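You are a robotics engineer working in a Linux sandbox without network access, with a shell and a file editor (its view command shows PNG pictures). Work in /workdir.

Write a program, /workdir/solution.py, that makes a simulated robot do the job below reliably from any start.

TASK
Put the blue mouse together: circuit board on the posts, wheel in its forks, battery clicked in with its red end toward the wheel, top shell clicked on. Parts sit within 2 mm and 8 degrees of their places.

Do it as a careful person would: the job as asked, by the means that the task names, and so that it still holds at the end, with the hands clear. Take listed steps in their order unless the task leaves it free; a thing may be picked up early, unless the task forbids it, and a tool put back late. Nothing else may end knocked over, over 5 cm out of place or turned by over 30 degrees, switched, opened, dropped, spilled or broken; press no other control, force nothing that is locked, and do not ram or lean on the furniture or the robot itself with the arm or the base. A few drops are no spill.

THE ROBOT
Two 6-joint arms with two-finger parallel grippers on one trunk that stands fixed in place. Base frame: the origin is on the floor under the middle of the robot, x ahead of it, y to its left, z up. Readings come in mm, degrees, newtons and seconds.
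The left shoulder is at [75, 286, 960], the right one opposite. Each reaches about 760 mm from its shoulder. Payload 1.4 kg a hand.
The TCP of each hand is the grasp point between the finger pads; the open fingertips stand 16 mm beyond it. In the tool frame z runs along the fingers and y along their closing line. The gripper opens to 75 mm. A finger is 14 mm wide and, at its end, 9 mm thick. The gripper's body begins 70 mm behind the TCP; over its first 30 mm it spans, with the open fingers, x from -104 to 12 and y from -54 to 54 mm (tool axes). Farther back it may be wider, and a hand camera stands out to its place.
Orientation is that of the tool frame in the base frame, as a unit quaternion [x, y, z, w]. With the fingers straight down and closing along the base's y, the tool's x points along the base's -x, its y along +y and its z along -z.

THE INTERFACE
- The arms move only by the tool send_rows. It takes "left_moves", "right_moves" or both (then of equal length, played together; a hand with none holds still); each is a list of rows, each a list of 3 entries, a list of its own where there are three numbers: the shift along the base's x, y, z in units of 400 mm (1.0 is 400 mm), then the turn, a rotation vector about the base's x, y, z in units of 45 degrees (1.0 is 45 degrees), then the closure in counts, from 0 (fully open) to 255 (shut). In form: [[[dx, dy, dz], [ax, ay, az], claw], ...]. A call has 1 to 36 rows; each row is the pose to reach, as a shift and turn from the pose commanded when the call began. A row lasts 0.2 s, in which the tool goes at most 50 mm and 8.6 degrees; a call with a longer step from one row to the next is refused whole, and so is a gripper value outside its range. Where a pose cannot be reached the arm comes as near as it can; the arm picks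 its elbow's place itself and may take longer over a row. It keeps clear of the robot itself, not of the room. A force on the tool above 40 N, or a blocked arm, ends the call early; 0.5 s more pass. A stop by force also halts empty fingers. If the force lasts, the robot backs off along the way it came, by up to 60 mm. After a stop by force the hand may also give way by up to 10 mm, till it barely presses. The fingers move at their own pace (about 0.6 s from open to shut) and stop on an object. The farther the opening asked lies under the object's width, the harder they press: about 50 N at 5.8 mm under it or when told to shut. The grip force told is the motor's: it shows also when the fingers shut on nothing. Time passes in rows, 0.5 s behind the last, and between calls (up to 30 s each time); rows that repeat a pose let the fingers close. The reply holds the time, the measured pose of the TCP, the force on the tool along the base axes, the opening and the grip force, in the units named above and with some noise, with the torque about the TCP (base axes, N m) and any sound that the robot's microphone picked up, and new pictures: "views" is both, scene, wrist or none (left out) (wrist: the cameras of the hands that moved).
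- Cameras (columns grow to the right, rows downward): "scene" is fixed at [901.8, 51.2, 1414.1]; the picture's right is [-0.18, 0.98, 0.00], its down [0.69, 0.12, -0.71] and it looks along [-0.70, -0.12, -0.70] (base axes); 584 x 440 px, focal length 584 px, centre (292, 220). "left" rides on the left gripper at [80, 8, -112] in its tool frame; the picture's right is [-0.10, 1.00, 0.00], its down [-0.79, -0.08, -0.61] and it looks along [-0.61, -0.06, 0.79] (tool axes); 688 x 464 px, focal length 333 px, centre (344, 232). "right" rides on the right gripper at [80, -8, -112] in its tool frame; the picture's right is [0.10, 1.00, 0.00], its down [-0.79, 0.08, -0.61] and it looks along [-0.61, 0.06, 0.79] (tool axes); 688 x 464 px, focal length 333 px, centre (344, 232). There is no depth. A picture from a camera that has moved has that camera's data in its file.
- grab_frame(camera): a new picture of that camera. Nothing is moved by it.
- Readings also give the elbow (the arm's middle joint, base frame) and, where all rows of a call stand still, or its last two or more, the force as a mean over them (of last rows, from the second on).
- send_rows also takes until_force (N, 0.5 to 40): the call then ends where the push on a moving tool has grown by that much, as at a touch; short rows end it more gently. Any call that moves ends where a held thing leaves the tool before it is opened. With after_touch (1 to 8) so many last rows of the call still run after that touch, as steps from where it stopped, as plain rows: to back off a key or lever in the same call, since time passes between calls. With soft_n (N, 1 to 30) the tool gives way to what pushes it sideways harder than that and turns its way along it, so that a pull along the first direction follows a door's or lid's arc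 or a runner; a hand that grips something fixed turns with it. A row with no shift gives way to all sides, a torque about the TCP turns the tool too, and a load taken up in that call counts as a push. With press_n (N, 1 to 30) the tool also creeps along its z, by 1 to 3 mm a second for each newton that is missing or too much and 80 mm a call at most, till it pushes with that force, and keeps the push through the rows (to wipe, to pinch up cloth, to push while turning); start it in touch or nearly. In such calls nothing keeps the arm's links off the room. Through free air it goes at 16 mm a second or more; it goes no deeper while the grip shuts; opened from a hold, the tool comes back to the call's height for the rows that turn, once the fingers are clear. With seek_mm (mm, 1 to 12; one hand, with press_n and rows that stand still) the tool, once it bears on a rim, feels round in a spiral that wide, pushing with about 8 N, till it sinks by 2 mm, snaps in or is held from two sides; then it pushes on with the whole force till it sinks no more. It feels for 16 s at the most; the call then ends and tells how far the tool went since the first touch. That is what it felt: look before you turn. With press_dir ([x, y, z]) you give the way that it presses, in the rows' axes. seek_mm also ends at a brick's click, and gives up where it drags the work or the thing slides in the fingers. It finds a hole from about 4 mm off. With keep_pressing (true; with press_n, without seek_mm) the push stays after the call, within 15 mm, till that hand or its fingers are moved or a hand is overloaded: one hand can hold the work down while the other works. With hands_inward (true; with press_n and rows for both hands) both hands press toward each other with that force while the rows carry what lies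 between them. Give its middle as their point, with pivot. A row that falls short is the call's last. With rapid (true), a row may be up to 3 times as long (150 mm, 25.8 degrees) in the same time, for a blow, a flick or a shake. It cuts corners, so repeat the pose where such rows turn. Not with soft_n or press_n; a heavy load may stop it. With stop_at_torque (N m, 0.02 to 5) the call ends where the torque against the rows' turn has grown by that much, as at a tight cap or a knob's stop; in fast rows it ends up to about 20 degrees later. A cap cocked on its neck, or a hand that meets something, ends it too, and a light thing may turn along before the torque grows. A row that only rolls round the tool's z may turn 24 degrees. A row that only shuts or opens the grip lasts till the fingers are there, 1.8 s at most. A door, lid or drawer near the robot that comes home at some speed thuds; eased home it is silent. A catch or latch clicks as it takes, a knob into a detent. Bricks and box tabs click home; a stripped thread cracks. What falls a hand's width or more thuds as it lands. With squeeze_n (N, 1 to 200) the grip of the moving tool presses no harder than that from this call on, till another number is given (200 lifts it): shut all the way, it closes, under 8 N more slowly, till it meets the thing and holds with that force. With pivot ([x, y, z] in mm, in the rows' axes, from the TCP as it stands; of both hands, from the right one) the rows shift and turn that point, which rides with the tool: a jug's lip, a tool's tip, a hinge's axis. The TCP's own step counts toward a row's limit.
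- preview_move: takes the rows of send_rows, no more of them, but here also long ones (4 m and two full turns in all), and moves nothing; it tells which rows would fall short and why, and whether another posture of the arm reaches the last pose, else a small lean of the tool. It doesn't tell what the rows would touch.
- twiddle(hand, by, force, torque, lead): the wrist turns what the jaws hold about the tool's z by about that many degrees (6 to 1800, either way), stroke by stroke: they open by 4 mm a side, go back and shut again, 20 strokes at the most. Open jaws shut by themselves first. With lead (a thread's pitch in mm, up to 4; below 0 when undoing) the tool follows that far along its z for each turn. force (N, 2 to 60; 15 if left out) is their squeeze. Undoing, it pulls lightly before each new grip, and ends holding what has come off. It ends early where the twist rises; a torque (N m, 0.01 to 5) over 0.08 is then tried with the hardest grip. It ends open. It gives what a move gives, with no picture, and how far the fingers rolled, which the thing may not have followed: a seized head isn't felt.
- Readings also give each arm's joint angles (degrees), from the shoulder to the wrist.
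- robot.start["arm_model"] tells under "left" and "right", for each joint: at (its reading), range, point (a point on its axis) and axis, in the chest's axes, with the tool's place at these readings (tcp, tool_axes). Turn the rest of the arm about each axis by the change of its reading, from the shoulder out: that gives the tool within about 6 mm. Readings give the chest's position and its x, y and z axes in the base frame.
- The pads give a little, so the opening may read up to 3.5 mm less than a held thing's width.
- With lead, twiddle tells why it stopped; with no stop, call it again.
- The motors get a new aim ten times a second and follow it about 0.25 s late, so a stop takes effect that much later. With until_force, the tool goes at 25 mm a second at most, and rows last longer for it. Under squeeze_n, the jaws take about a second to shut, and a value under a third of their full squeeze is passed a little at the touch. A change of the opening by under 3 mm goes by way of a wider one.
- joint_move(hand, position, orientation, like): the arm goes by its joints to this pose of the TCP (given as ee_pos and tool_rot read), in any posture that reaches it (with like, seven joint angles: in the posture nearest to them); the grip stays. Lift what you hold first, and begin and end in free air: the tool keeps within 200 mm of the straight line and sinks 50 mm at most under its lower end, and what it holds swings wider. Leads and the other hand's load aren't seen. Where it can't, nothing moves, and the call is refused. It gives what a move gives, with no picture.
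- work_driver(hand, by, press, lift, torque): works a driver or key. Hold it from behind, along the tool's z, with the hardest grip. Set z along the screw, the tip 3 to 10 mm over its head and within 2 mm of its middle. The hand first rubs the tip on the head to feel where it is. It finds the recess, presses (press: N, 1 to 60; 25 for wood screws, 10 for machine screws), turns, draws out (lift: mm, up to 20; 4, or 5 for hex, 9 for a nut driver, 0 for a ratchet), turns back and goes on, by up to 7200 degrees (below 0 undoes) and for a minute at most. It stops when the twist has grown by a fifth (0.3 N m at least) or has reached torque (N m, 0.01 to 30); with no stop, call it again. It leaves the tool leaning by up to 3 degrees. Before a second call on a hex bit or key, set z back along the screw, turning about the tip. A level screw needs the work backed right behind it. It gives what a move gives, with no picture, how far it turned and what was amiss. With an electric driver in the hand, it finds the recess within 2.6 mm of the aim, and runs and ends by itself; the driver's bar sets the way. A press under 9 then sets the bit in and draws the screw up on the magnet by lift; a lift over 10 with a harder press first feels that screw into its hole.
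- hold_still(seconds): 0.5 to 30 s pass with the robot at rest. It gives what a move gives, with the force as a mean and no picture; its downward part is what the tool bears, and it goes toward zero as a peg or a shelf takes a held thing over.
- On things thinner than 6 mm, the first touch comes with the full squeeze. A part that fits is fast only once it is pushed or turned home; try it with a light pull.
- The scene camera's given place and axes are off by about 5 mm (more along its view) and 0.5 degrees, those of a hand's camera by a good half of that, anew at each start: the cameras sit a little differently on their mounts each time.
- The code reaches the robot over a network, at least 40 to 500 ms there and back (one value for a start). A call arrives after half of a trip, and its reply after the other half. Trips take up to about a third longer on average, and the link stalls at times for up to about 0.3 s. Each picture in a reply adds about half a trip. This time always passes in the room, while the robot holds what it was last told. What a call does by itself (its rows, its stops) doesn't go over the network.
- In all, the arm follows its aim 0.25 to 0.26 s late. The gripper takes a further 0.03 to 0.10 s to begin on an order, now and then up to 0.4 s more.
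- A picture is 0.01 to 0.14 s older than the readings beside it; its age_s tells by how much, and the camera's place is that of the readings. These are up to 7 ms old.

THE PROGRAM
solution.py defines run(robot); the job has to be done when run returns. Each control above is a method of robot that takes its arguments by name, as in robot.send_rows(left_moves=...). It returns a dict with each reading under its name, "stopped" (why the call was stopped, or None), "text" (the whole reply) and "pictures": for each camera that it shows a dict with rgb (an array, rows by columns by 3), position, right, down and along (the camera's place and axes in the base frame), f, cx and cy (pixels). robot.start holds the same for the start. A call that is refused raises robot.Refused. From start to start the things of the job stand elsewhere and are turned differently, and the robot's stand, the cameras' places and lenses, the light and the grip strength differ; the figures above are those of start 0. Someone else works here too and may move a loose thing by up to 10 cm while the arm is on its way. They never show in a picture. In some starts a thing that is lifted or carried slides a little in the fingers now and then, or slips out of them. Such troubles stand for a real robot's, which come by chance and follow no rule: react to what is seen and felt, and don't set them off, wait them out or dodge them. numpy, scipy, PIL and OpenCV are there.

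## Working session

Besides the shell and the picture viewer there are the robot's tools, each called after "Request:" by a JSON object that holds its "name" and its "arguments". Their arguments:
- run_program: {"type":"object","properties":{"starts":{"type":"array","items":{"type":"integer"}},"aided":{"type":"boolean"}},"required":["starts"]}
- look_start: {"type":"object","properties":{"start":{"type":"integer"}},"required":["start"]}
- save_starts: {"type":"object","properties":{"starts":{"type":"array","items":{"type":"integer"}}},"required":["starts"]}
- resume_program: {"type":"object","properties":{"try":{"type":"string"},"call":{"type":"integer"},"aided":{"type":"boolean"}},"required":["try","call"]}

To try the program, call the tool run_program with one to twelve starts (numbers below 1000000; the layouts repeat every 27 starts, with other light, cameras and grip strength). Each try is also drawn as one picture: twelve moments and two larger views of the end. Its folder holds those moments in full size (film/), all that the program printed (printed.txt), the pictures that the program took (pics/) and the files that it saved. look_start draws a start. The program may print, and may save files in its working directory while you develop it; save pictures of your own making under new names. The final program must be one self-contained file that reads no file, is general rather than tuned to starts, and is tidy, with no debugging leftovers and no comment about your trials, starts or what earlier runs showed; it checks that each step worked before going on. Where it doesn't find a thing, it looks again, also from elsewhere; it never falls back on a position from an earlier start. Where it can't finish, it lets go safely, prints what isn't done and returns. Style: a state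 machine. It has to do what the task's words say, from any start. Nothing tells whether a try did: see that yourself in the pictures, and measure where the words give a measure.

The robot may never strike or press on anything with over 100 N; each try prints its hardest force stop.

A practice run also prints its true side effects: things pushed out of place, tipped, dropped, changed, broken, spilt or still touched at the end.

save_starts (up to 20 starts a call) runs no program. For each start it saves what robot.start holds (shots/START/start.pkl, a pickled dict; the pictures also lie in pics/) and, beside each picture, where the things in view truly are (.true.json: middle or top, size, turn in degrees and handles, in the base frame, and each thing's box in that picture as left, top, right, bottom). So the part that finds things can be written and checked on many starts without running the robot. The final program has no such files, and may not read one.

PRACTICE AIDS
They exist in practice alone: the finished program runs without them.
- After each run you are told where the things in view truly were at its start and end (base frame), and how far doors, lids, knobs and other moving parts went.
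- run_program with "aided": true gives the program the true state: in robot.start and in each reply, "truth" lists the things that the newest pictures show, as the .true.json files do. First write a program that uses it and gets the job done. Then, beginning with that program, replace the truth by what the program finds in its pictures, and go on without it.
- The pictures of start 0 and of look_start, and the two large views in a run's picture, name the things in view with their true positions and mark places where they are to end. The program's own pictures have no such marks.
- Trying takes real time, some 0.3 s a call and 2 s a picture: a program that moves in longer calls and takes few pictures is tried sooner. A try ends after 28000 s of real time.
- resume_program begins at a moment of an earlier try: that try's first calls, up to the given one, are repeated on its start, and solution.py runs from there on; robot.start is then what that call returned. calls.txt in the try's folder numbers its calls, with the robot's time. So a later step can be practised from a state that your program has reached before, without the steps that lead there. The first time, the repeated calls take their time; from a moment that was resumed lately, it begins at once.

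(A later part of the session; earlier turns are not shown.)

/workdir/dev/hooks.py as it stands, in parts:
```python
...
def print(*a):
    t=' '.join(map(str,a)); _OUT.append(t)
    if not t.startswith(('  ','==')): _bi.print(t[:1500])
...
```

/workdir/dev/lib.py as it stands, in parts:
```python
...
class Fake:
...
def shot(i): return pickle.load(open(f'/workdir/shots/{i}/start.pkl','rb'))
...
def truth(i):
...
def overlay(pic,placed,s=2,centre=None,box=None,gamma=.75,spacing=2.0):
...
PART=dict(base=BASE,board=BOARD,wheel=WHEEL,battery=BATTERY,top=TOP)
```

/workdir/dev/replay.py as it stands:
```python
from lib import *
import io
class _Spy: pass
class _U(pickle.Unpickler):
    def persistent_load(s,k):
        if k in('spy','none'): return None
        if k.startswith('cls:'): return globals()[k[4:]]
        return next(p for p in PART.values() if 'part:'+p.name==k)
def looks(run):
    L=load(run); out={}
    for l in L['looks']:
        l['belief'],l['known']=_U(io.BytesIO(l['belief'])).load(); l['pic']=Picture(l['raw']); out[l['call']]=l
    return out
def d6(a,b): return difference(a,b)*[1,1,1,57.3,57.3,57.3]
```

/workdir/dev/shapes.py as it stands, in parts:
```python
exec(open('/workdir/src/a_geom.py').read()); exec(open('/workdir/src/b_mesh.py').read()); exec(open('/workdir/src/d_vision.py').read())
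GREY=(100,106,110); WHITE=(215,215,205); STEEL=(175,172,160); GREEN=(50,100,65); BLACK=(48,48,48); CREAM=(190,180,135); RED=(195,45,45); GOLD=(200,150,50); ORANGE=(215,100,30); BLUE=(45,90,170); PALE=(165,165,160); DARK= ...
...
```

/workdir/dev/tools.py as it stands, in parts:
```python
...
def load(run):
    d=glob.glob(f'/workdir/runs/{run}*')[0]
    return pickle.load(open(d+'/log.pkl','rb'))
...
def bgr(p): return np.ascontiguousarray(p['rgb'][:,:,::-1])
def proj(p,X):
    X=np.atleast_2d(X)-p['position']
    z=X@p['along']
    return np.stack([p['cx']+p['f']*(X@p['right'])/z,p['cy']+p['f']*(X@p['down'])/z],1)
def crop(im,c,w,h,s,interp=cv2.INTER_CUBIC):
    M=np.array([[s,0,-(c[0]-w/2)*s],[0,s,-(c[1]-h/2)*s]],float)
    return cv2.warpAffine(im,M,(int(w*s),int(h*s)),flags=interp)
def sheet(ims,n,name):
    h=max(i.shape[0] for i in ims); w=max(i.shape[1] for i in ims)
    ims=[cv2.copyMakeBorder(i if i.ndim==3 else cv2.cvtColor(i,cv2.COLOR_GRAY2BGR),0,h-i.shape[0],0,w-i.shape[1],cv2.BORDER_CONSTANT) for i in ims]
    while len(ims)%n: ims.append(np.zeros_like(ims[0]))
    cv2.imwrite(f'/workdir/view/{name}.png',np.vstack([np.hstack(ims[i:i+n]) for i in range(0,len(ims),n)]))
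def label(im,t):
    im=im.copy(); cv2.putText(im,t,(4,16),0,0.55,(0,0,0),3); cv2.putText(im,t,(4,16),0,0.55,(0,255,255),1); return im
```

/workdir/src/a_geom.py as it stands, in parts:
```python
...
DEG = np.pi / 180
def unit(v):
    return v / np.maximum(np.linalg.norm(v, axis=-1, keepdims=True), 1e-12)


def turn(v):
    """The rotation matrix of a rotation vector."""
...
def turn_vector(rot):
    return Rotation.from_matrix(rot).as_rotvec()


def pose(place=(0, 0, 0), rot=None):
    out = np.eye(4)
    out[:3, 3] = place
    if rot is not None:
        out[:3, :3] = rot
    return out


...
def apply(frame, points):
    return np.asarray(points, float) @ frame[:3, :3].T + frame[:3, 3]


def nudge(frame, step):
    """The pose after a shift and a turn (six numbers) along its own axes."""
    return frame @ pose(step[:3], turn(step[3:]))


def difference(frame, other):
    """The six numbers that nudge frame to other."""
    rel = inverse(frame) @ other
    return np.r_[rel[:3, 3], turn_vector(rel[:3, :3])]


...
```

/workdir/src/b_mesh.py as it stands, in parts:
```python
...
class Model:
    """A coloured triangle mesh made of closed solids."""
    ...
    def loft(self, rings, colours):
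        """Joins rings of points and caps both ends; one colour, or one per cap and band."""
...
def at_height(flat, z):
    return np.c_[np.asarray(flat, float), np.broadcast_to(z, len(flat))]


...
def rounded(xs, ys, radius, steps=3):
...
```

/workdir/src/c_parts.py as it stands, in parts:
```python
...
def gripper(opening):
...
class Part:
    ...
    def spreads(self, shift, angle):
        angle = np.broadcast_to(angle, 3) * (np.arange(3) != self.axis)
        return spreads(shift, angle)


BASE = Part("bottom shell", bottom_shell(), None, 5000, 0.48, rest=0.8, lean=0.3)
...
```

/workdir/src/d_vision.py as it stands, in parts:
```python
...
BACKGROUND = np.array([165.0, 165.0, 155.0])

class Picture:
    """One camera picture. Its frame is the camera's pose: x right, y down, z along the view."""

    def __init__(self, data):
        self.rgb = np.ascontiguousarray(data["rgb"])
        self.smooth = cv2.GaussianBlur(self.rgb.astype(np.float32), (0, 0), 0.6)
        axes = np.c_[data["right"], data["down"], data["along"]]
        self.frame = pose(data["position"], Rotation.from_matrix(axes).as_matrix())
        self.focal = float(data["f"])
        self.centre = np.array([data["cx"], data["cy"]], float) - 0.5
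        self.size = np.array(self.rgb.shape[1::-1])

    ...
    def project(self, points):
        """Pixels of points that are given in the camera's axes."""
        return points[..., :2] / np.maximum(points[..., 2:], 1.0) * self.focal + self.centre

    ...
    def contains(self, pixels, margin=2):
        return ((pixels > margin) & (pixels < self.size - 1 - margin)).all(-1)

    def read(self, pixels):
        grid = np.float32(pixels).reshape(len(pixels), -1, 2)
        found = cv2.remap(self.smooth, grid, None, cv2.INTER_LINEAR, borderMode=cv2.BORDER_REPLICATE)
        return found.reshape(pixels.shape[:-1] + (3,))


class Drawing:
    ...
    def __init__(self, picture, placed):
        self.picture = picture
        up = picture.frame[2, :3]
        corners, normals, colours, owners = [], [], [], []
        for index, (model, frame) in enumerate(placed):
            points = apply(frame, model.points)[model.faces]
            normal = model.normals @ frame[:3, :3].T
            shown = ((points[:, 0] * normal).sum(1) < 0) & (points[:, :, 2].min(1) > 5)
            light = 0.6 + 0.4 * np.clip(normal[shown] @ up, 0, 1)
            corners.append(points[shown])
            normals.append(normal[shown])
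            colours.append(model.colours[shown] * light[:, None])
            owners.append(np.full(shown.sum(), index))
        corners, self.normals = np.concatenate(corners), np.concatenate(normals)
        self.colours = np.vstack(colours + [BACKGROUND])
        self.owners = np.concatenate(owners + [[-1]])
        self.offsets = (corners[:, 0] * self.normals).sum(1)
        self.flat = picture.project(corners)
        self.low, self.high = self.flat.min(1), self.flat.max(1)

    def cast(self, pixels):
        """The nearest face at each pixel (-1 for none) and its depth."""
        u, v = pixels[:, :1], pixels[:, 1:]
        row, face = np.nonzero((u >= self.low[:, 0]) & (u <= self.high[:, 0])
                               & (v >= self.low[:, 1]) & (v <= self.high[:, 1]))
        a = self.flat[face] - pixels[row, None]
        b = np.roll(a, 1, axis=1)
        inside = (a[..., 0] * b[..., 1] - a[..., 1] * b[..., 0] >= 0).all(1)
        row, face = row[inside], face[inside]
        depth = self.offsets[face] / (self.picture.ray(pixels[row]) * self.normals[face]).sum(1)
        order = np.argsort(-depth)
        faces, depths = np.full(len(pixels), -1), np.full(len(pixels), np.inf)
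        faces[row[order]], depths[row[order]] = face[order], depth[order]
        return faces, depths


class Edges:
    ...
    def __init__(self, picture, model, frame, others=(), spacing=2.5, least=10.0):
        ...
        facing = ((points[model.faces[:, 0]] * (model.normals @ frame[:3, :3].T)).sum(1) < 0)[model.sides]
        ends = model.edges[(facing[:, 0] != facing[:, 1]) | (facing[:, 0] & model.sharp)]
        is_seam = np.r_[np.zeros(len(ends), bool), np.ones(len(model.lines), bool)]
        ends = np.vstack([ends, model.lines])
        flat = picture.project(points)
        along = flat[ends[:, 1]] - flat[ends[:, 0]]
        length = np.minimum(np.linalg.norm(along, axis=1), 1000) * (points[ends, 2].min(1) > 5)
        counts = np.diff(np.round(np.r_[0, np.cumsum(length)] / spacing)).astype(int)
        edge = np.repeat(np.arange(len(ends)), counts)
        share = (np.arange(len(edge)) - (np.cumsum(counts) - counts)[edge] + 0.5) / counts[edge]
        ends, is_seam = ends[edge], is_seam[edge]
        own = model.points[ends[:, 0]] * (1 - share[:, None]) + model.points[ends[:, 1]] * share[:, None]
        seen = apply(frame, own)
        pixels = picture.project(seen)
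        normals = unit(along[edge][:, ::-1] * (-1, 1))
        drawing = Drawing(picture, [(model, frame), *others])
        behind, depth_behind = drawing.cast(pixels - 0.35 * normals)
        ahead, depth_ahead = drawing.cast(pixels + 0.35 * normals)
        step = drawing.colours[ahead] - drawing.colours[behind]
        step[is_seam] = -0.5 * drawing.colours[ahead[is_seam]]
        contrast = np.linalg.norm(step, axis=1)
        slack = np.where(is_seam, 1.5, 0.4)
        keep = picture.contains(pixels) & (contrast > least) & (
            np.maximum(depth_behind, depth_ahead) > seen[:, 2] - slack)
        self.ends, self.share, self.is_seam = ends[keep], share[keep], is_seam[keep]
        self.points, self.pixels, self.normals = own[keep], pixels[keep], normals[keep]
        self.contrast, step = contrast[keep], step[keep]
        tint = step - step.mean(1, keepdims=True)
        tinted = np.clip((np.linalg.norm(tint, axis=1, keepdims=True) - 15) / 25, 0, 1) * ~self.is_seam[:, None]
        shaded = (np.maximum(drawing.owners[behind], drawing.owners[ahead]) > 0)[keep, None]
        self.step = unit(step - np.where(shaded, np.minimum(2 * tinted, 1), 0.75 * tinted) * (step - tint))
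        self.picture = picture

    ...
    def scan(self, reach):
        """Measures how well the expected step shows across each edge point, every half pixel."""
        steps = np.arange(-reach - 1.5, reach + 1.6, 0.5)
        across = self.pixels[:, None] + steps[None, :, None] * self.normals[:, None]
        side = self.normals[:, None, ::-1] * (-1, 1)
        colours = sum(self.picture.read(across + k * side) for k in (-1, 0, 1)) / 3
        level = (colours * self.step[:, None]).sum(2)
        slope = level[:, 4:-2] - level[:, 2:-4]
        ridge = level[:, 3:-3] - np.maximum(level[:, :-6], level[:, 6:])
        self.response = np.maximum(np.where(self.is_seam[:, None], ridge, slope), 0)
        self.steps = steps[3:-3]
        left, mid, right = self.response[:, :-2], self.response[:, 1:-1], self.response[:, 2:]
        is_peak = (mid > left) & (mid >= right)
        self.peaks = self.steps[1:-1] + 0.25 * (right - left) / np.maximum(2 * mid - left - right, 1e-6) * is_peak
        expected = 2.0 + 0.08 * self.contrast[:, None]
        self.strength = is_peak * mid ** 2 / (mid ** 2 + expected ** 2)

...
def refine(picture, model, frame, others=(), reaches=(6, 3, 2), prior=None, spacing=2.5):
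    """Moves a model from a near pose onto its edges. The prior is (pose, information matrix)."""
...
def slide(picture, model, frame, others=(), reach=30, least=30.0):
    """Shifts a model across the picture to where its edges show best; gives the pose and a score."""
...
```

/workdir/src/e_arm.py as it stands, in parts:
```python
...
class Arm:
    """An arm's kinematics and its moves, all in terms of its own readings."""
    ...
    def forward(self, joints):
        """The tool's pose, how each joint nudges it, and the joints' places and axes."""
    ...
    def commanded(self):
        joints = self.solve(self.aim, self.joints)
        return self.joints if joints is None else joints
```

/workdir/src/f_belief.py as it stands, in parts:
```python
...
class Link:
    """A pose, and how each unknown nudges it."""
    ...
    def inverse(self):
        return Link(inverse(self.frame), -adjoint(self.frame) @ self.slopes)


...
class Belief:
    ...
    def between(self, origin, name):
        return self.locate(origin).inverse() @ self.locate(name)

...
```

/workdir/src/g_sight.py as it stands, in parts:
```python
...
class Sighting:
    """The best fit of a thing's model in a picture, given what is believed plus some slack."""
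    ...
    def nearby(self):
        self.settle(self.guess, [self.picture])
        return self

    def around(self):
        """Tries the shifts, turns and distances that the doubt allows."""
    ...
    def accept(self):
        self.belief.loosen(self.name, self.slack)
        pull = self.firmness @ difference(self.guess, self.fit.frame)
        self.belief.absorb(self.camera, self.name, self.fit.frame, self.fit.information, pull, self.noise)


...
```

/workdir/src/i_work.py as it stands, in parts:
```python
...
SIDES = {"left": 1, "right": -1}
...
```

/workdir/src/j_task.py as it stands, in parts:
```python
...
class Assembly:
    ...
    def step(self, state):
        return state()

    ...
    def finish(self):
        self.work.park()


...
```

```bash
cd /workdir && python3 - <<'E'
import re
s=open('src/d_vision.py').read()
s=s.replace('''        shaded = (np.maximum(drawing.owners[behind], drawing.owners[ahead]) > 0)[keep, None]
        self.step = unit(step - np.where(shaded, np.minimum(2 * tinted, 1), 0.75 * tinted) * (step - tint))
''','''        self.step = unit(step - 0.75 * tinted * (step - tint))
''')
open('src/d_vision.py','w').write(s)
E
cd dev && cat > mkref.py <<'E'
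from replay import *
import sys
OUT=[]
for run in sys.argv[2:]:
    Ls=looks(run); calls=sorted(Ls)
    for c in calls:
        l=Ls[c]
        if 'scene' in l['camera']: continue
        B=l['belief']; side=l['camera'].split()[0]; pic=l['pic']; cam=l['camera']
        known=[p for p in PART.values() if p.name in l['known']]
        op=B.arms[side].opening
        for p in sorted(known,key=lambda p:B.parents[p.name] not in SIDES):
            f=B.between(cam,p.name).frame
            if f[2,3]>260 or pic.contains(pic.project(apply(f,p.model.points))).mean()<.6: continue
            oth=[(o.name,B.between(cam,o.name).frame) for o in known if o is not p]
            hand=B.between(cam,side).frame
            others=[(next(q for q in known if q.name==n).model,fr) for n,fr in oth]+[(gripper(op),hand)]
            s=Sighting(B,pic,cam,p.name,p.model,others,p.spreads(.3,.3)).nearby()
            if s.score<p.sure*.6 or s.fit.count<50 or s.surprise>3.5: continue
            s.accept()
            kind='held' if B.parents[p.name] in SIDES else 'seated' if B.parents[p.name]==BASE.name else 'loose'
            over=BASE in known and p is not BASE and np.linalg.norm(B.between(BASE.name,p.name).frame[:2,3])<60
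            OUT.append(dict(run=run,call=c,name=p.name,raw=l['raw'],frame=B.between(cam,p.name).frame,oth=oth,op=op,hand=hand,score=s.score,kind=kind+('_over' if over and kind=='held' else '')))
    print(run,len(OUT),flush=True)
pickle.dump(OUT,open(sys.argv[1],'wb'))
E
(python3 mkref.py refA.pk 011 014 015 013 016 &  python3 mkref.py refB.pk 017_start15 017_start21; wait)
```

```text
011 52
014 75
015 117
013 119
016 153
017_start15 155
017_start21 232
```

```bash
cd /workdir/dev && cat > bench2.py <<'E'
from lib import *
import sys,time,collections
for patch in sys.argv[1:]: exec(open(patch).read() if patch.endswith('.py') else patch)
BY={p.name:p for p in PART.values()}
REF=[r for f in ('refA.pk','refB.pk') for r in pickle.load(open(f,'rb'))]
for f in sorted(glob.glob('ref00*.pkl')):
    for run,tag,n,pp,fr,op,hf,sc in pickle.load(open(f,'rb'))[::2]:
        REF.append(dict(run=run,call=tag,name=PART[n].name,raw=pp,frame=fr,oth=[],op=op,hand=hf,kind='loose'))
class FB:
    def __init__(s,f,c): s.f,s.c=f,c
    def between(s,a,b): return Link(s.f,None)
    def doubt(s,l): return s.c
G=collections.defaultdict(list)
for r in REF: G[r['name'],r['kind']].append(r)
for key in sorted(G):
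    rs=G[key]; rs=[rs[i] for i in np.unique(np.linspace(0,len(rs)-1,14).astype(int))]; p=BY[key[0]]; rng=np.random.default_rng(1)
    T=[];F=[];OK=[];E=[]; t0=time.time()
    for r in rs:
        pic=Picture(r['raw']); f=r['frame']; others=[(BY[n].model,fr) for n,fr in r['oth']]+[(gripper(r['op']),r['hand'])]
        s=Sighting(FB(f,p.spreads(.7,1)),pic,'c',p.name,p.model,others).nearby(); T.append(s.score); E.append(np.linalg.norm(s.fit.frame[:3,3]-f[:3,3]))
        C=p.spreads((4,4,2),(2,2,4)); st=rng.normal(size=6)*np.sqrt(np.diag(C))
        s=Sighting(FB(nudge(f,st),C),pic,'c',p.name,p.model,others).nearby().around()
        OK.append(np.linalg.norm(np.cross(s.fit.frame[:3,3]-f[:3,3],unit(f[:3,3])))<.9)
        a=rng.uniform(0,6.28); g=nudge(f,np.r_[30*np.cos(a),30*np.sin(a),0,0,0,rng.choice([-.5,.5,3.14])])
        s=Sighting(FB(g,C),pic,'c',p.name,p.model,others).nearby().around()
        if s.fit.count>30 and s.surprise<6: F.append(s.score)
    print('%-13s %-9s'%key,'n%2d'%len(rs),'true',np.percentile(T,[0,25,50]),'false',np.percentile(F or [0],[50,80,100]),'conv %d'%sum(OK),'moved %.2f'%np.median(E),'%.1fs'%((time.time()-t0)/len(rs)),flush=True)
E
cat > p_log.py <<'E'
src=open('/workdir/src/d_vision.py').read()
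src=src.replace("self.smooth = cv2.GaussianBlur(self.rgb.astype(np.float32), (0, 0), 0.6)","self.smooth = tone(cv2.GaussianBlur(self.rgb.astype(np.float32), (0, 0), 0.6))")
src=src.replace("self.colours = np.vstack(colours + [BACKGROUND])","self.colours = tone(np.vstack(colours + [BACKGROUND]))")
src=src.replace("step[is_seam] = -0.5 * drawing.colours[ahead[is_seam]]","step[is_seam] = -40")
def tone(c): return GAIN*np.log1p(c/KNEE)
exec(src)
E
(python3 bench2.py > b0.txt & python3 bench2.py "GAIN=110;KNEE=25" p_log.py > b1.txt; wait); cat b0.txt; echo; cat b1.txt
```

```text
battery       held      n 2 true [0.51 0.51 0.51] false [0.02 0.02 0.03] conv 2 moved 0.20 1.1s
battery       held_over n14 true [0.24 0.29 0.37] false [0.06 0.14 0.36] conv 13 moved 0.11 1.1s
battery       loose     n14 true [0.37 0.39 0.47] false [0.06 0.15 0.28] conv 13 moved 0.17 0.7s
battery       seated    n 4 true [0.25 0.26 0.27] false [0.15 0.18 0.2 ] conv 1 moved 0.17 1.0s
bottom shell  loose     n14 true [0.43 0.54 0.66] false [0.09 0.15 0.21] conv 12 moved 0.21 3.2s
circuit board held      n 4 true [0.48 0.5  0.55] false [0.09 0.1  0.11] conv 4 moved 0.02 1.4s
circuit board held_over n14 true [0.26 0.36 0.45] false [0.07 0.13 0.2 ] conv 14 moved 0.08 1.6s
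circuit board loose     n14 true [0.43 0.51 0.6 ] false [0.09 0.15 0.25] conv 14 moved 0.13 1.1s
circuit board seated    n14 true [0.27 0.3  0.42] false [0.07 0.12 0.19] conv 14 moved 0.11 1.6s
top shell     held      n 2 true [0.49 0.49 0.5 ] false [0.04 0.05 0.06] conv 2 moved 0.07 1.2s
top shell     held_over n14 true [0.23 0.29 0.32] false [0.03 0.05 0.08] conv 14 moved 0.24 1.3s
top shell     loose     n14 true [0.35 0.44 0.48] false [0.05 0.09 0.14] conv 14 moved 0.23 1.1s
top shell     seated    n 2 true [0.26 0.28 0.31] false [0.02 0.03 0.04] conv 2 moved 0.19 1.2s
wheel         held      n 3 true [0.45 0.55 0.64] false [0. 0. 0.] conv 3 moved 0.20 0.6s
wheel         held_over n14 true [0.33 0.43 0.56] false [0.11 0.13 0.15] conv 14 moved 0.06 0.7s
wheel         loose     n14 true [0.25 0.38 0.42] false [0.04 0.1  0.18] conv 11 moved 0.20 0.7s
wheel         seated    n14 true [0.2  0.41 0.49] false [0.08 0.09 0.21] conv 13 moved 0.18 0.7s

battery       held      n 2 true [0.55 0.56 0.56] false [0.03 0.03 0.04] conv 2 moved 0.24 1.1s
battery       held_over n14 true [0.34 0.44 0.47] false [0.09 0.2  0.45] conv 14 moved 0.20 1.1s
battery       loose     n14 true [0.45 0.47 0.48] false [0.06 0.21 0.37] conv 13 moved 0.73 0.8s
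battery       seated    n 4 true [0.28 0.3  0.31] false [0.15 0.17 0.18] conv 0 moved 0.22 1.0s
bottom shell  loose     n14 true [0.44 0.6  0.68] false [0.1  0.13 0.21] conv 13 moved 0.15 3.2s
circuit board held      n 4 true [0.54 0.56 0.61] false [0.06 0.08 0.09] conv 4 moved 0.43 1.4s
circuit board held_over n14 true [0.39 0.45 0.52] false [0.07 0.15 0.23] conv 14 moved 0.12 1.6s
circuit board loose     n14 true [0.43 0.51 0.54] false [0.1  0.16 0.24] conv 14 moved 0.49 1.2s
circuit board seated    n14 true [0.36 0.4  0.51] false [0.09 0.14 0.27] conv 14 moved 0.14 1.6s
top shell     held      n 2 true [0.43 0.46 0.49] false [0.06 0.08 0.1 ] conv 2 moved 0.12 1.3s
top shell     held_over n14 true [0.32 0.33 0.34] false [0.04 0.06 0.07] conv 14 moved 0.60 1.3s
top shell     loose     n14 true [0.37 0.51 0.57] false [0.05 0.12 0.2 ] conv 14 moved 0.55 1.2s
top shell     seated    n 2 true [0.3  0.31 0.32] false [0.02 0.03 0.03] conv 2 moved 0.37 1.3s
wheel         held      n 3 true [0.46 0.55 0.64] false [0. 0. 0.] conv 3 moved 0.30 0.7s
wheel         held_over n14 true [0.35 0.43 0.52] false [0.13 0.22 0.64] conv 14 moved 0.20 0.7s
wheel         loose     n14 true [0.3  0.38 0.41] false [0.05 0.09 0.24] conv 11 moved 0.38 0.7s
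wheel         seated    n14 true [0.38 0.4  0.5 ] false [0.06 0.1  0.27] conv 13 moved 0.27 0.7s
```

```bash
cd /workdir/dev && cat > p_shade.py <<'E'
src=open('/workdir/src/d_vision.py').read()
src=src.replace("        self.contrast, step = contrast[keep], step[keep]\n","        self.contrast, step = contrast[keep], step[keep]\n        self.brightness = (drawing.colours[ahead] + drawing.colours[behind])[keep].mean(1) / 2\n")
src=src.replace("        expected = 2.0 + 0.08 * self.contrast[:, None]\n","        shade = np.clip(colours[:, 4:-4].mean(2) / self.brightness[:, None], LO, 1)\n        expected = N0 * shade ** PW + 0.08 * self.contrast[:, None] * shade\n")
exec(src)
E
(python3 bench2.py "LO=.25;N0=2.;PW=0" p_shade.py > b0.txt & python3 bench2.py "LO=.25;N0=2.;PW=.6" p_shade.py > b1.txt; wait); grep n14 b0.txt; echo; grep n14 b1.txt
cat > prof.py <<'E'
from lib import *
import cProfile,pstats
BY={p.name:p for p in PART.values()}
REF=pickle.load(open('refB.pk','rb'))[40:70]
class FB:
    def __init__(s,f,c): s.f,s.c=f,c
    def between(s,a,b): return Link(s.f,None)
    def doubt(s,l): return s.c
def go():
    for r in REF:
        p=BY[r['name']]; pic=Picture(r['raw']); f=r['frame']; others=[(BY[n].model,fr) for n,fr in r['oth']]+[(gripper(r['op']),r['hand'])]
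        Sighting(FB(f,p.spreads((4,4,2),(2,2,4))),pic,'c',p.name,p.model,others).nearby().around()
cProfile.run('go()','/tmp/p'); pstats.Stats('/tmp/p').sort_stats('tottime').print_stats(14)
E
python3 prof.py | cut -c1-150 | tail -22
```

```text
battery       held_over n14 true [0.24 0.29 0.37] false [0.06 0.14 0.36] conv 13 moved 0.11 0.9s
battery       loose     n14 true [0.37 0.39 0.47] false [0.06 0.15 0.28] conv 13 moved 0.17 0.7s
bottom shell  loose     n14 true [0.43 0.54 0.66] false [0.09 0.15 0.21] conv 12 moved 0.21 3.0s
circuit board held_over n14 true [0.26 0.36 0.45] false [0.07 0.13 0.2 ] conv 14 moved 0.08 1.6s
circuit board loose     n14 true [0.43 0.51 0.6 ] false [0.09 0.15 0.25] conv 14 moved 0.13 1.0s
circuit board seated    n14 true [0.27 0.3  0.42] false [0.07 0.12 0.19] conv 14 moved 0.11 1.4s
top shell     held_over n14 true [0.23 0.29 0.32] false [0.03 0.05 0.08] conv 14 moved 0.24 1.2s
top shell     loose     n14 true [0.35 0.44 0.48] false [0.05 0.09 0.14] conv 14 moved 0.23 0.9s
wheel         held_over n14 true [0.33 0.43 0.56] false [0.11 0.13 0.15] conv 14 moved 0.06 0.8s
wheel         loose     n14 true [0.25 0.38 0.42] false [0.04 0.1  0.18] conv 11 moved 0.20 0.8s
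wheel         seated    n14 true [0.2  0.41 0.49] false [0.08 0.09 0.21] conv 13 moved 0.18 0.7s

battery       held_over n14 true [0.24 0.29 0.37] false [0.06 0.14 0.36] conv 13 moved 0.11 0.9s
battery       loose     n14 true [0.37 0.39 0.47] false [0.06 0.15 0.28] conv 13 moved 0.17 0.7s
bottom shell  loose     n14 true [0.43 0.54 0.66] false [0.09 0.15 0.21] conv 12 moved 0.21 3.1s
circuit board held_over n14 true [0.26 0.36 0.45] false [0.07 0.13 0.2 ] conv 14 moved 0.08 1.5s
circuit board loose     n14 true [0.43 0.51 0.6 ] false [0.09 0.15 0.25] conv 14 moved 0.13 1.0s
circuit board seated    n14 true [0.27 0.3  0.42] false [0.07 0.12 0.19] conv 14 moved 0.11 1.3s
top shell     held_over n14 true [0.23 0.29 0.32] false [0.03 0.05 0.08] conv 14 moved 0.24 1.2s
top shell     loose     n14 true [0.35 0.44 0.48] false [0.05 0.09 0.14] conv 14 moved 0.23 1.0s
wheel         held_over n14 true [0.33 0.43 0.56] false [0.11 0.13 0.15] conv 14 moved 0.06 0.7s
wheel         loose     n14 true [0.25 0.38 0.42] false [0.04 0.1  0.18] conv 11 moved 0.20 0.7s
wheel         seated    n14 true [0.2  0.41 0.49] false [0.08 0.09 0.21] conv 13 moved 0.18 0.7s
         1620271 function calls (1615751 primitive calls) in 27.933 seconds

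   Ordered by: internal time
   List reduced from 243 to 14 due to restriction <14>

   ncalls  tottime  percall  cumtime  percall filename:lineno(function)
     1680    8.714    0.005   15.600    0.009 /workdir/src/d_vision.py:75(cast)
     1680    5.447    0.003    5.447    0.003 {method 'nonzero' of 'numpy.ndarray' objects}
      300    1.950    0.006    8.220    0.027 /workdir/src/d_vision.py:195(slide)
    58212    1.888    0.000    1.888    0.000 {method 'reduce' of 'numpy.ufunc' objects}
      840    0.976    0.001    2.369    0.003 /workdir/src/d_vision.py:55(__init__)
      840    0.580    0.001   19.218    0.023 /workdir/src/d_vision.py:94(__init__)
     3390    0.445    0.000    1.468    0.000 /workdir/src/a_geom.py:33(turn_vector)
      540    0.356    0.001    0.912    0.002 /workdir/src/d_vision.py:131(scan)
     6270    0.326    0.000    0.326    0.000 /workdir/src/d_vision.py:35(project)
      210    0.253    0.001   19.257    0.092 /workdir/src/d_vision.py:175(refine)
```

```bash
cd /workdir && python3 - <<'E'
s=open('src/d_vision.py').read()
old=s[s.index("        self.flat = picture.project(corners)\n"):s.index("        depth = self.offsets[face] /")]
new='''        self.flat = picture.project(corners)
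        self.sides = np.roll(self.flat, 1, axis=1) - self.flat
        self.low, self.high = self.flat.min(1), self.flat.max(1)

    def cast(self, pixels):
        """The nearest face at each pixel (-1 for none) and its depth."""
        order = np.argsort(pixels[:, 1])
        first, last = np.searchsorted(pixels[order, 1], [self.low[:, 1], self.high[:, 1]])
        face, rank = spread_out(last - first)
        row = order[first[face] + rank]
        near = (pixels[row, 0] >= self.low[face, 0]) & (pixels[row, 0] <= self.high[face, 0])
        row, face = row[near], face[near]
        a, b = self.flat[face] - pixels[row, None], self.sides[face]
        inside = (a[..., 0] * b[..., 1] >= a[..., 1] * b[..., 0]).all(1)
        row, face = row[inside], face[inside]
'''
s=s.replace(old,new)
s=s.replace('''        edge = np.repeat(np.arange(len(ends)), counts)
        share = (np.arange(len(edge)) - (np.cumsum(counts) - counts)[edge] + 0.5) / counts[edge]
''','''        edge, rank = spread_out(counts)
        share = (rank + 0.5) / counts[edge]
''')
s=s.replace('''class Picture:''','''def spread_out(counts):
    """For groups of these sizes: each member's group, and its rank in the group."""
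    group = np.repeat(np.arange(len(counts)), counts)
    return group, np.arange(len(group)) - (np.cumsum(counts) - counts)[group]


class Picture:''',1)
s=s.replace("        self.ends, self.share, self.is_seam = ends[keep], share[keep], is_seam[keep]\n        self.points, self.pixels, self.normals = own[keep], pixels[keep], normals[keep]\n","        self.points, self.pixels, self.normals, self.is_seam = own[keep], pixels[keep], normals[keep], is_seam[keep]\n")
open('src/d_vision.py','w').write(s)
s=open('src/a_geom.py').read()
s=s.replace('''    return Rotation.from_matrix(rot).as_rotvec()
''','''    cosine = (rot[0, 0] + rot[1, 1] + rot[2, 2] - 1) / 2
    if cosine < -0.9:
        return Rotation.from_matrix(rot).as_rotvec()
    axis = np.array([rot[2, 1] - rot[1, 2], rot[0, 2] - rot[2, 0], rot[1, 0] - rot[0, 1]]) / 2
    sine = max(np.sqrt(axis @ axis), 1e-12)
    return axis * np.arctan2(sine, cosine) / sine
''')
open('src/a_geom.py','w').write(s)
s=open('dev/bench2.py').read()
s=s.replace("for patch in sys.argv[1:]: exec(open(patch).read() if patch.endswith('.py') else patch)","import lib\nfor patch in sys.argv[1:]: exec(open(patch).read() if patch.endswith('.py') else patch,vars(lib))\nfrom lib import *")
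open('dev/bench2.py','w').write(s)
E
cd dev; (python3 bench2.py "LO=.25;N0=2.;PW=0" p_shade.py > b0.txt & python3 bench2.py "LO=.25;N0=2.;PW=.6" p_shade.py > b1.txt; wait); grep n14 b0.txt; echo; grep n14 b1.txt; python3 prof.py | cut -c1-150 | tail -22 | head -14
```

```text
battery       held_over n14 true [0.37 0.48 0.53] false [0.09 0.2  0.45] conv 14 moved 0.20 0.6s
battery       loose     n14 true [0.52 0.59 0.61] false [0.07 0.2  0.44] conv 14 moved 0.28 0.5s
bottom shell  loose     n14 true [0.46 0.65 0.72] false [0.1  0.17 0.2 ] conv 12 moved 0.23 1.6s
circuit board held_over n14 true [0.4  0.48 0.53] false [0.07 0.14 0.21] conv 14 moved 0.12 0.9s
circuit board loose     n14 true [0.49 0.56 0.61] false [0.11 0.17 0.26] conv 14 moved 0.13 0.7s
circuit board seated    n14 true [0.39 0.42 0.52] false [0.09 0.13 0.28] conv 14 moved 0.13 0.9s
top shell     held_over n14 true [0.37 0.39 0.43] false [0.04 0.08 0.08] conv 14 moved 0.38 0.8s
top shell     loose     n14 true [0.48 0.61 0.68] false [0.06 0.14 0.23] conv 14 moved 0.34 0.7s
wheel         held_over n14 true [0.51 0.55 0.64] false [0.12 0.16 0.29] conv 14 moved 0.07 0.6s
wheel         loose     n14 true [0.4  0.47 0.52] false [0.03 0.14 0.24] conv 11 moved 0.20 0.5s
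wheel         seated    n14 true [0.43 0.53 0.57] false [0.09 0.12 0.26] conv 13 moved 0.18 0.4s

battery       held_over n14 true [0.4  0.51 0.55] false [0.11 0.22 0.47] conv 14 moved 0.21 0.6s
battery       loose     n14 true [0.54 0.61 0.63] false [0.07 0.21 0.45] conv 13 moved 0.32 0.5s
bottom shell  loose     n14 true [0.47 0.67 0.73] false [0.11 0.18 0.21] conv 12 moved 0.23 1.5s
circuit board held_over n14 true [0.43 0.52 0.55] false [0.08 0.15 0.22] conv 14 moved 0.14 0.9s
circuit board loose     n14 true [0.5  0.57 0.62] false [0.11 0.17 0.25] conv 14 moved 0.14 0.7s
circuit board seated    n14 true [0.43 0.45 0.54] false [0.09 0.14 0.31] conv 14 moved 0.13 1.0s
top shell     held_over n14 true [0.38 0.41 0.45] false [0.04 0.08 0.09] conv 14 moved 0.38 0.8s
top shell     loose     n14 true [0.48 0.64 0.69] false [0.07 0.15 0.24] conv 14 moved 0.34 0.7s
wheel         held_over n14 true [0.54 0.57 0.65] false [0.12 0.17 0.24] conv 14 moved 0.07 0.5s
wheel         loose     n14 true [0.42 0.47 0.53] false [0.05 0.12 0.22] conv 11 moved 0.20 0.5s
wheel         seated    n14 true [0.51 0.54 0.59] false [0.09 0.13 0.29] conv 13 moved 0.20 0.4s
         1305631 function calls (1301111 primitive calls) in 13.967 seconds

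   Ordered by: internal time
   List reduced from 244 to 14 due to restriction <14>

   ncalls  tottime  percall  cumtime  percall filename:lineno(function)
     1680    3.457    0.002    4.886    0.003 /workdir/src/d_vision.py:82(cast)
    44652    1.579    0.000    1.579    0.000 {method 'reduce' of 'numpy.ufunc' objects}
      300    1.577    0.005    4.907    0.016 /workdir/src/d_vision.py:203(slide)
      840    0.812    0.001    2.083    0.002 /workdir/src/d_vision.py:61(__init__)
      840    0.438    0.001    7.961    0.009 /workdir/src/d_vision.py:103(__init__)
      540    0.294    0.001    0.768    0.001 /workdir/src/d_vision.py:139(scan)
     6270    0.272    0.000    0.272    0.000 /workdir/src/d_vision.py:41(project)
```

```bash
cd /workdir && python3 - <<'E'
s=open('src/d_vision.py').read()
s=s.replace("        self.contrast, step = contrast[keep], step[keep]\n","        self.contrast, step = contrast[keep], step[keep]\n        self.brightness = (drawing.colours[ahead] + drawing.colours[behind])[keep].mean(1) / 2\n")
s=s.replace("        expected = 2.0 + 0.08 * self.contrast[:, None]\n","        light = np.clip(colours[:, 4:-4].mean(2) / self.brightness[:, None], 0.25, 1)\n        expected = 2.0 * np.sqrt(light) + 0.08 * self.contrast[:, None] * light\n")
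open('src/d_vision.py','w').write(s)
E
cd dev && cat > kfit.py <<'E'
from lib import *
for run in ('011','014','015','017_start15','017_start21'):
    L=load(run); arms={h:Arm(Fake(L['start']),h) for h in SIDES}; D={h:[] for h in SIDES}
    for n,name,k,r in L['log']:
        if name!='send_rows': continue
        for h,a in arms.items():
            rows=k.get(h+'_moves')
            if not rows: continue
            d,t,_=rows[-1]; a.aim=pose(a.aim[:3,3]+np.array(d)*400,turn(np.array(t)*45*DEG)@a.aim[:3,:3]); a.read(r)
            if r['stopped'] or 'out of reach' in r['text']: a.aim=a.forward(a.joints)[0]; continue
            T,J=a.forward(a.joints)[:2]
            if np.linalg.norm(difference(T,a.aim)[:3])>30: a.aim=T; continue
            W=np.r_[T[:3,:3].T@a.force,T[:3,:3].T@np.array(r[h+'_ft_torque'])*1000]
            D[h].append(np.r_[a.commanded()-a.joints,-J.T@W/1000,a.force[2],a.aim[:3,3]-T[:3,3]])
    for h,d in D.items():
        d=np.array(d)
        if len(d)<20: continue
        free=d[np.abs(d[:,12])<1.6]
        out=[np.polyfit(d[:,i],d[:,6+i],1) for i in range(6)]
        print(run,h,len(d),'K',np.array([o[0] for o in out]).round(0),'zero deg',np.array([-o[1]/o[0]/DEG for o in out]),'corr',np.array([np.corrcoef(d[:,i],d[:,6+i])[0,1] for i in range(6)]))
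        print('      free lag deg mean',free[:,:6].mean(0)/DEG,'sd',free[:,:6].std(0)/DEG,'lead',free[:,13:].mean(0))
E
python3 kfit.py
```

```text
011 left 57 K [19.  0.  4.  0.  5.  3.] zero deg [  0.04  -3.03   0.48 433.91  -0.29   0.01] corr [0.2  0.01 0.12 0.   0.09 0.23]
      free lag deg mean [-0.03  0.64 -0.27 -0.13 -0.    0.1 ] sd [0.14 0.76 0.88 0.66 0.1  0.24] lead [ 0.45 -0.21 -3.54]
014 left 85 K [20. 66. 56. 18.  7.  2.] zero deg [-0.11  0.1  -0.38  0.22 -0.12 -0.66] corr [0.16 0.6  0.73 0.68 0.22 0.1 ]
      free lag deg mean [ 0.08  0.38 -0.28  0.13  0.04  0.08] sd [0.13 0.37 0.26 0.23 0.2  0.2 ] lead [-0.06 -0.51 -1.49]
015 left 214 K [10. 47. 18.  8.  9.  1.] zero deg [-0.09 -0.03 -0.14 -0.23  0.01 -0.4 ] corr [0.11 0.65 0.33 0.37 0.25 0.1 ]
      free lag deg mean [ 0.05  0.19  0.19 -0.38  0.07 -0.02] sd [0.14 0.36 0.37 0.41 0.16 0.22] lead [-0.25 -0.02 -2.15]
017_start15 left 89 K [12. 40. 34. -3.  4.  2.] zero deg [-0.03 -0.06  0.08 -1.18 -0.27  0.07] corr [ 0.16  0.57  0.58 -0.08  0.14  0.14]
      free lag deg mean [ 0.03  0.18  0.14 -0.28  0.01  0.11] sd [0.16 0.34 0.38 0.32 0.18 0.23] lead [-0.34 -0.09 -1.81]
017_start15 right 45 K [ 0. 34. 35. -0.  3.  1.] zero deg [-10.83  -0.25   0.01 192.03   0.03  -0.01] corr [ 0.    0.39  0.56 -0.    0.08  0.07]
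      free lag deg mean [ 0.01  0.12  0.19 -0.29 -0.03 -0.03] sd [0.13 0.44 0.46 0.35 0.13 0.16] lead [-0.27  0.18 -1.78]
017_start21 left 77 K [12. 79. 41. -4.  8. -0.] zero deg [-0.16  0.   -0.27  0.14 -0.03 -3.07] corr [ 0.13  0.77  0.61 -0.18  0.46 -0.02]
      free lag deg mean [ 0.04  0.14 -0.04 -0.07  0.08  0.06] sd [0.15 0.36 0.47 0.36 0.26 0.24] lead [-0.13 -0.19 -0.83]
017_start21 right 44 K [ 5. 44. 36. -5. -2.  1.] zero deg [ 0.26 -0.19  0.32 -1.22  0.51 -0.07] corr [ 0.04  0.43  0.44 -0.1  -0.09  0.08]
      free lag deg mean [ 0.04  0.03  0.35 -0.42  0.2   0.03] sd [0.14 0.35 0.44 0.41 0.24 0.18] lead [-0.19 -0.19 -1.67]
```

```bash
cd /workdir/dev && cat > kfit2.py <<'E'
from lib import *
for run in ('017_start15','017_start21'):
    L=load(run); arms={h:Arm(Fake(L['start']),h) for h in SIDES}
    for n,name,k,r in L['log']:
        if name!='send_rows': continue
        for h,a in arms.items():
            rows=k.get(h+'_moves')
            if not rows: continue
            d,t,_=rows[-1]; a.aim=pose(a.aim[:3,3]+np.array(d)*400,turn(np.array(t)*45*DEG)@a.aim[:3,:3]); a.read(r)
            T,J=a.forward(a.joints)[:2]
            if a.force[2]<3.6: continue
            W=np.r_[T[:3,:3].T@a.force,T[:3,:3].T@np.array(r[h+'_ft_torque'])*1000]
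            V=np.r_[T[:3,:3].T@(Z*a.force[2]),0,0,0]
            dq=a.commanded()-a.joints
            print(run[-2:],n,a.force,r[h+'_ft_torque'],'dq',dq/DEG,'tau',-J.T@W/1000,'K',(-J.T@V/1000/dq)[1:4].round())
E
python3 kfit2.py | sed 's/  */ /g'
```

```text
15 121 [-0.2 0. 3.7] [0.03, 0.01, 0.04] dq [ 0.03 0.79 1.14 -1.46 0.16 0.08] tau [-0.01 1.35 0.7 -0.06 0.18 -0.04] K [102. 40. -0.]
15 123 [0.8 0.4 5.3] [0.03, 0.05, 0.0] dq [ 0.1 0.99 1.31 -1.61 0.28 0.14] tau [ 0.34 2.02 1.23 0.05 0.13 -0.02] K [117. 49. -0.]
15 124 [ 0.5 -0.2 4.4] [0.05, 0.05, 0.01] dq [ 0.07 1.15 1.23 -1.41 0.31 0.11] tau [ 0.09 1.69 1.07 0.06 0.18 -0.04] K [83. 44. -0.]
15 125 [ 0.2 -0.3 4.2] [0.05, -0.01, -0.03] dq [ 0.03 1.35 1.24 -1.38 0.32 0.18] tau [-0.06 1.63 1. 0.07 0.18 0.01] K [67. 42. -1.]
15 127 [ 0.8 -0.1 6.1] [0.05, 0.04, 0.01] dq [ 0.03 1.62 1.16 -1.32 0.34 0.17] tau [ 0.2 2.37 1.51 0.13 0.21 -0.05] K [82. 65. -1.]
15 180 [1.4 1.8 4.7] [-0.15, 0.18, 0.02] dq [-0.08 0.54 1.01 -1.42 -0.01 -0.04] tau [-0.11 2.23 1.56 0.26 0.07 0. ] K [220. 61. 3.]
15 181 [1.4 0.7 3.6] [-0.12, 0.25, -0.02] dq [-0.07 0.72 1.21 -1.81 -0.01 -0.04] tau [ 0.28 1.58 1.02 0.05 0.01 -0.01] K [128. 39. 2.]
15 182 [1.4 0.9 5. ] [-0.07, 0.19, -0.01] dq [-0.05 0.91 1.38 -2.16 -0. -0.02] tau [ 0.2 2.31 1.47 0.14 0.03 -0.01] K [140. 47. 2.]
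15 184 [1.4 1.4 6.3] [-0.14, 0.23, -0.02] dq [-0.02 1.24 1.32 -2.26 0.14 -0.14] tau [ 0.06 2.87 1.81 0.14 0.07 -0.03] K [130. 62. 2.]
21 30 [ 1.4 -0.9 4. ] [0.03, 0.09, 0.01] dq [ 0.02 0.93 0.79 -1.12 0.35 0.17] tau [-0.05 1.96 1.31 0.23 0.22 -0.08] K [110. 66. 4.]
21 32 [1. 0.1 4.3] [0.02, 0.11, -0.01] dq [ 0.03 1.04 1.15 -1.59 0.52 0.19] tau [ 0.25 1.96 1.13 0.03 0.12 -0.02] K [106. 49. 3.]
21 33 [1.8 0. 5.5] [0.01, 0.12, 0.01] dq [ 0.04 1.39 1.03 -1.64 0.68 0.1 ] tau [ 0.41 2.61 1.64 0.19 0.15 -0.07] K [101. 70. 3.]
21 34 [ 2.7 -0.9 5.8] [0.03, 0.13, 0.01] dq [ 0.06 1.56 1.21 -1.9 0.92 0.11] tau [ 0.24 2.92 2.05 0.46 0.23 -0.12] K [95. 63. 3.]
21 35 [ 1.4 -0.6 7.9] [0.01, 0.15, 0.03] dq [ 0.08 1.62 1.56 -2.3 1.24 0.08] tau [ 0.09 3.64 2.12 0.1 0.39 -0.1 ] K [125. 66. 3.]
21 37 [2.4 0.7 9. ] [0.01, 0.15, 0.0] dq [ 0.06 1.92 1.48 -2.22 1.56 0.07] tau [ 0.83 4.2 2.51 0.19 0.18 -0.06] K [121. 80. 3.]
21 39 [ 2.6 -1. 7.4] [-0.02, 0.03, -0.03] dq [-0.02 2.04 0.91 -1.11 1.55 0.13] tau [ 0.14 3.76 2.54 0.56 0.34 -0.09] K [ 94. 107. 5.]
21 67 [ 2.5 -0.6 4. ] [0.04, 0.0, 0.0] dq [ 0.1 0.75 0.45 -0.7 0.14 0.02] tau [ 0.32 2.15 1.64 0.52 0.04 -0.09] K [137. 117. 6.]
21 168 [0.8 1.3 4.8] [-0.16, 0.25, 0.05] dq [ 0.03 0.85 1.04 -1.31 0.24 -0.08] tau [-0.28 2.33 1.59 0.34 0.14 0. ] K [160. 77. -12.]
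21 170 [0.8 0.9 5.7] [-0.11, 0.22, 0.0] dq [ 0.02 1.06 1.07 -1.26 0.27 -0.05] tau [-0.07 2.79 1.83 0.39 0.09 -0.04] K [152. 89. -16.]
```

```bash
cd /workdir/dev && python3 - <<'E'
from lib import *
ims=[]
for i in (0,1,2,5,7,12,14,20):
    s=shot(i); T=truth(i)
    for c in ('scene','left'):
        p=s['pictures'][c]; uv=proj(p,T['tub'][:3,3]+25*Z)[0]
        if c=='left' and not (0<uv[0]<688 and 0<uv[1]<464): p=s['pictures']['right']; uv=proj(p,T['tub'][:3,3]+25*Z)[0]
        ims.append(label(crop(bgr(p),uv,220,180,1.7),'%d %s'%(i,c)))
sheet(ims,4,'tub')
E
```

```text
(no output)
```

View /workdir/view/tub.png

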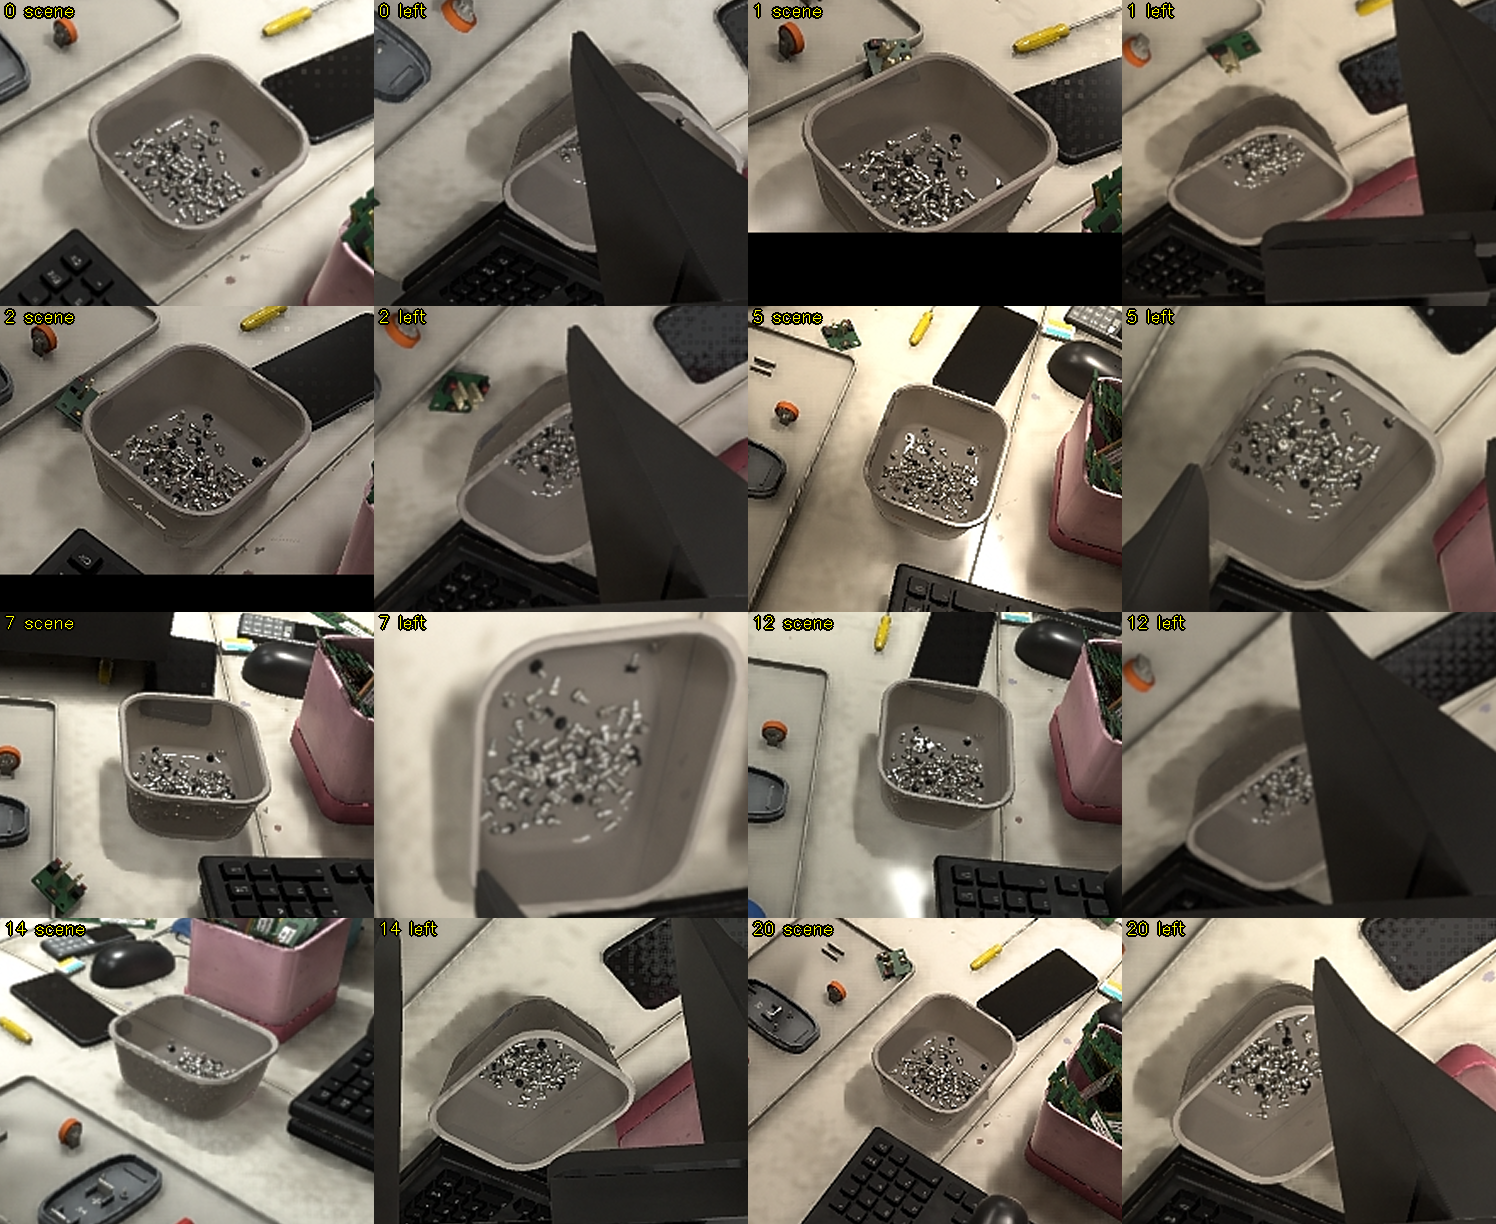

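```bash
cd /workdir/dev && cat > tubfit.py <<'E'
from lib import *
import time
TAUPE=(120,112,102); RIM=(160,152,142)
def tub(hx=62,hy=62,r=25,H=54,taper=9,rim=3.5):
    model=Model()
    def ring(inset,z): return at_height(rounded((-hx+inset,hx-inset),(-hy+inset,hy-inset),r-inset*.5,4),z)
    model.loft([ring(taper,0),ring(0,H),ring(rim,H),ring(taper+rim,3)],[TAUPE,TAUPE,RIM,TAUPE,TAUPE])
    return model.finish()
if __name__=='__main__':
    P=[Picture(shot(i)['pictures']['scene']) for i in range(0,27,2)]; F=[inverse(p.frame)@truth(i)['tub'] for i,p in zip(range(0,27,2),P)]
    m=tub(); firm=np.linalg.inv(spreads((8,8,5),(1,1,4)))
    G=[]
    for p,f in zip(P,F):
        g=slide(p,m,f,(),14,least=10)[0]; fit=refine(p,m,g,(),(5,3,2),(f,firm)); G.append(fit.frame); print('%.2f'%fit.score,difference(f,fit.frame)*[1,1,1,57,57,57])
    par=dict(hx=62,hy=62,r=25,H=54,taper=9,rim=3.5)
    def sc(par):
        m=tub(**par); return np.mean([refine(p,m,g,(),(3,2),(f,firm)).score for p,f,g in zip(P,F,G)])
    best=sc(par)
    for it in range(3):
        for k,d in dict(hx=1.5,hy=1.5,r=3,H=3,taper=2,rim=.7).items():
            for s in (1,-1):
                while True:
                    q={**par,k:par[k]+s*d/(it+1)}; v=sc(q)
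                    if v>best: best,par=v,q
                    else: break
        print(best,par)
    m=tub(**par)
    fits=[refine(p,m,g,(),(3,2),(f,firm)) for p,f,g in zip(P,F,G)]
    print(np.mean([difference(f,t.frame) for f,t in zip(F,fits)],0)*[1,1,1,57,57,57],[round(t.score,2) for t in fits])
    sheet([overlay(p,[(m,t.frame)],2,p.project(t.frame[:3,3]),(320,280)) for p,t in zip(P,fits)][:10],5,'tub')
E
python3 tubfit.py
```

```text
0.34 [-11.07   3.82  -9.15   4.02   1.43   0.08]
0.29 [-14.11  -0.43   1.27   1.     1.54  -0.81]
0.34 [ 0.75  6.84 -3.35  0.03  1.53 -0.02]
0.26 [-5.35  3.4  -9.6   1.74  0.9  -1.4 ]
0.33 [-8.81  6.62 -2.74  1.47  0.93 -1.02]
0.27 [-1.88 -3.5  -4.03  1.73  0.98 -0.26]
0.37 [-3.05 -0.28  2.55  0.82  2.25  0.01]
0.40 [-3.53 10.87 -0.59 -1.63  0.51  2.35]
0.33 [-6.44  2.78  6.19  0.6   1.83  0.19]
0.39 [11.78  4.01  5.22  0.92  1.96 -0.35]
0.31 [-6.83  5.26 -2.06  0.75  1.1   0.42]
0.36 [-0.08 -2.94  8.12  0.16  0.95  0.45]
0.39 [-5.72  5.16  1.09  0.51  2.57 -1.04]
0.32 [  3.27 -18.97  -0.91  -0.1    0.77  -0.03]
0.4385802058036651 {'hx': 66.5, 'hy': 60.5, 'r': 34.0, 'H': 54, 'taper': 11.0, 'rim': 2.8}
0.45508773152942544 {'hx': 67.25, 'hy': 60.5, 'r': 34.0, 'H': 54, 'taper': 10.0, 'rim': 2.8}
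0.4670386153231739 {'hx': 67.75, 'hy': 60.5, 'r': 33.0, 'H': 55.0, 'taper': 10.0, 'rim': 2.8}
[-4.35  1.51 -1.82  0.19  0.66  0.04] [0.36, 0.33, 0.47, 0.44, 0.53, 0.46, 0.48, 0.47, 0.45, 0.5, 0.49, 0.56, 0.52, 0.47]
```

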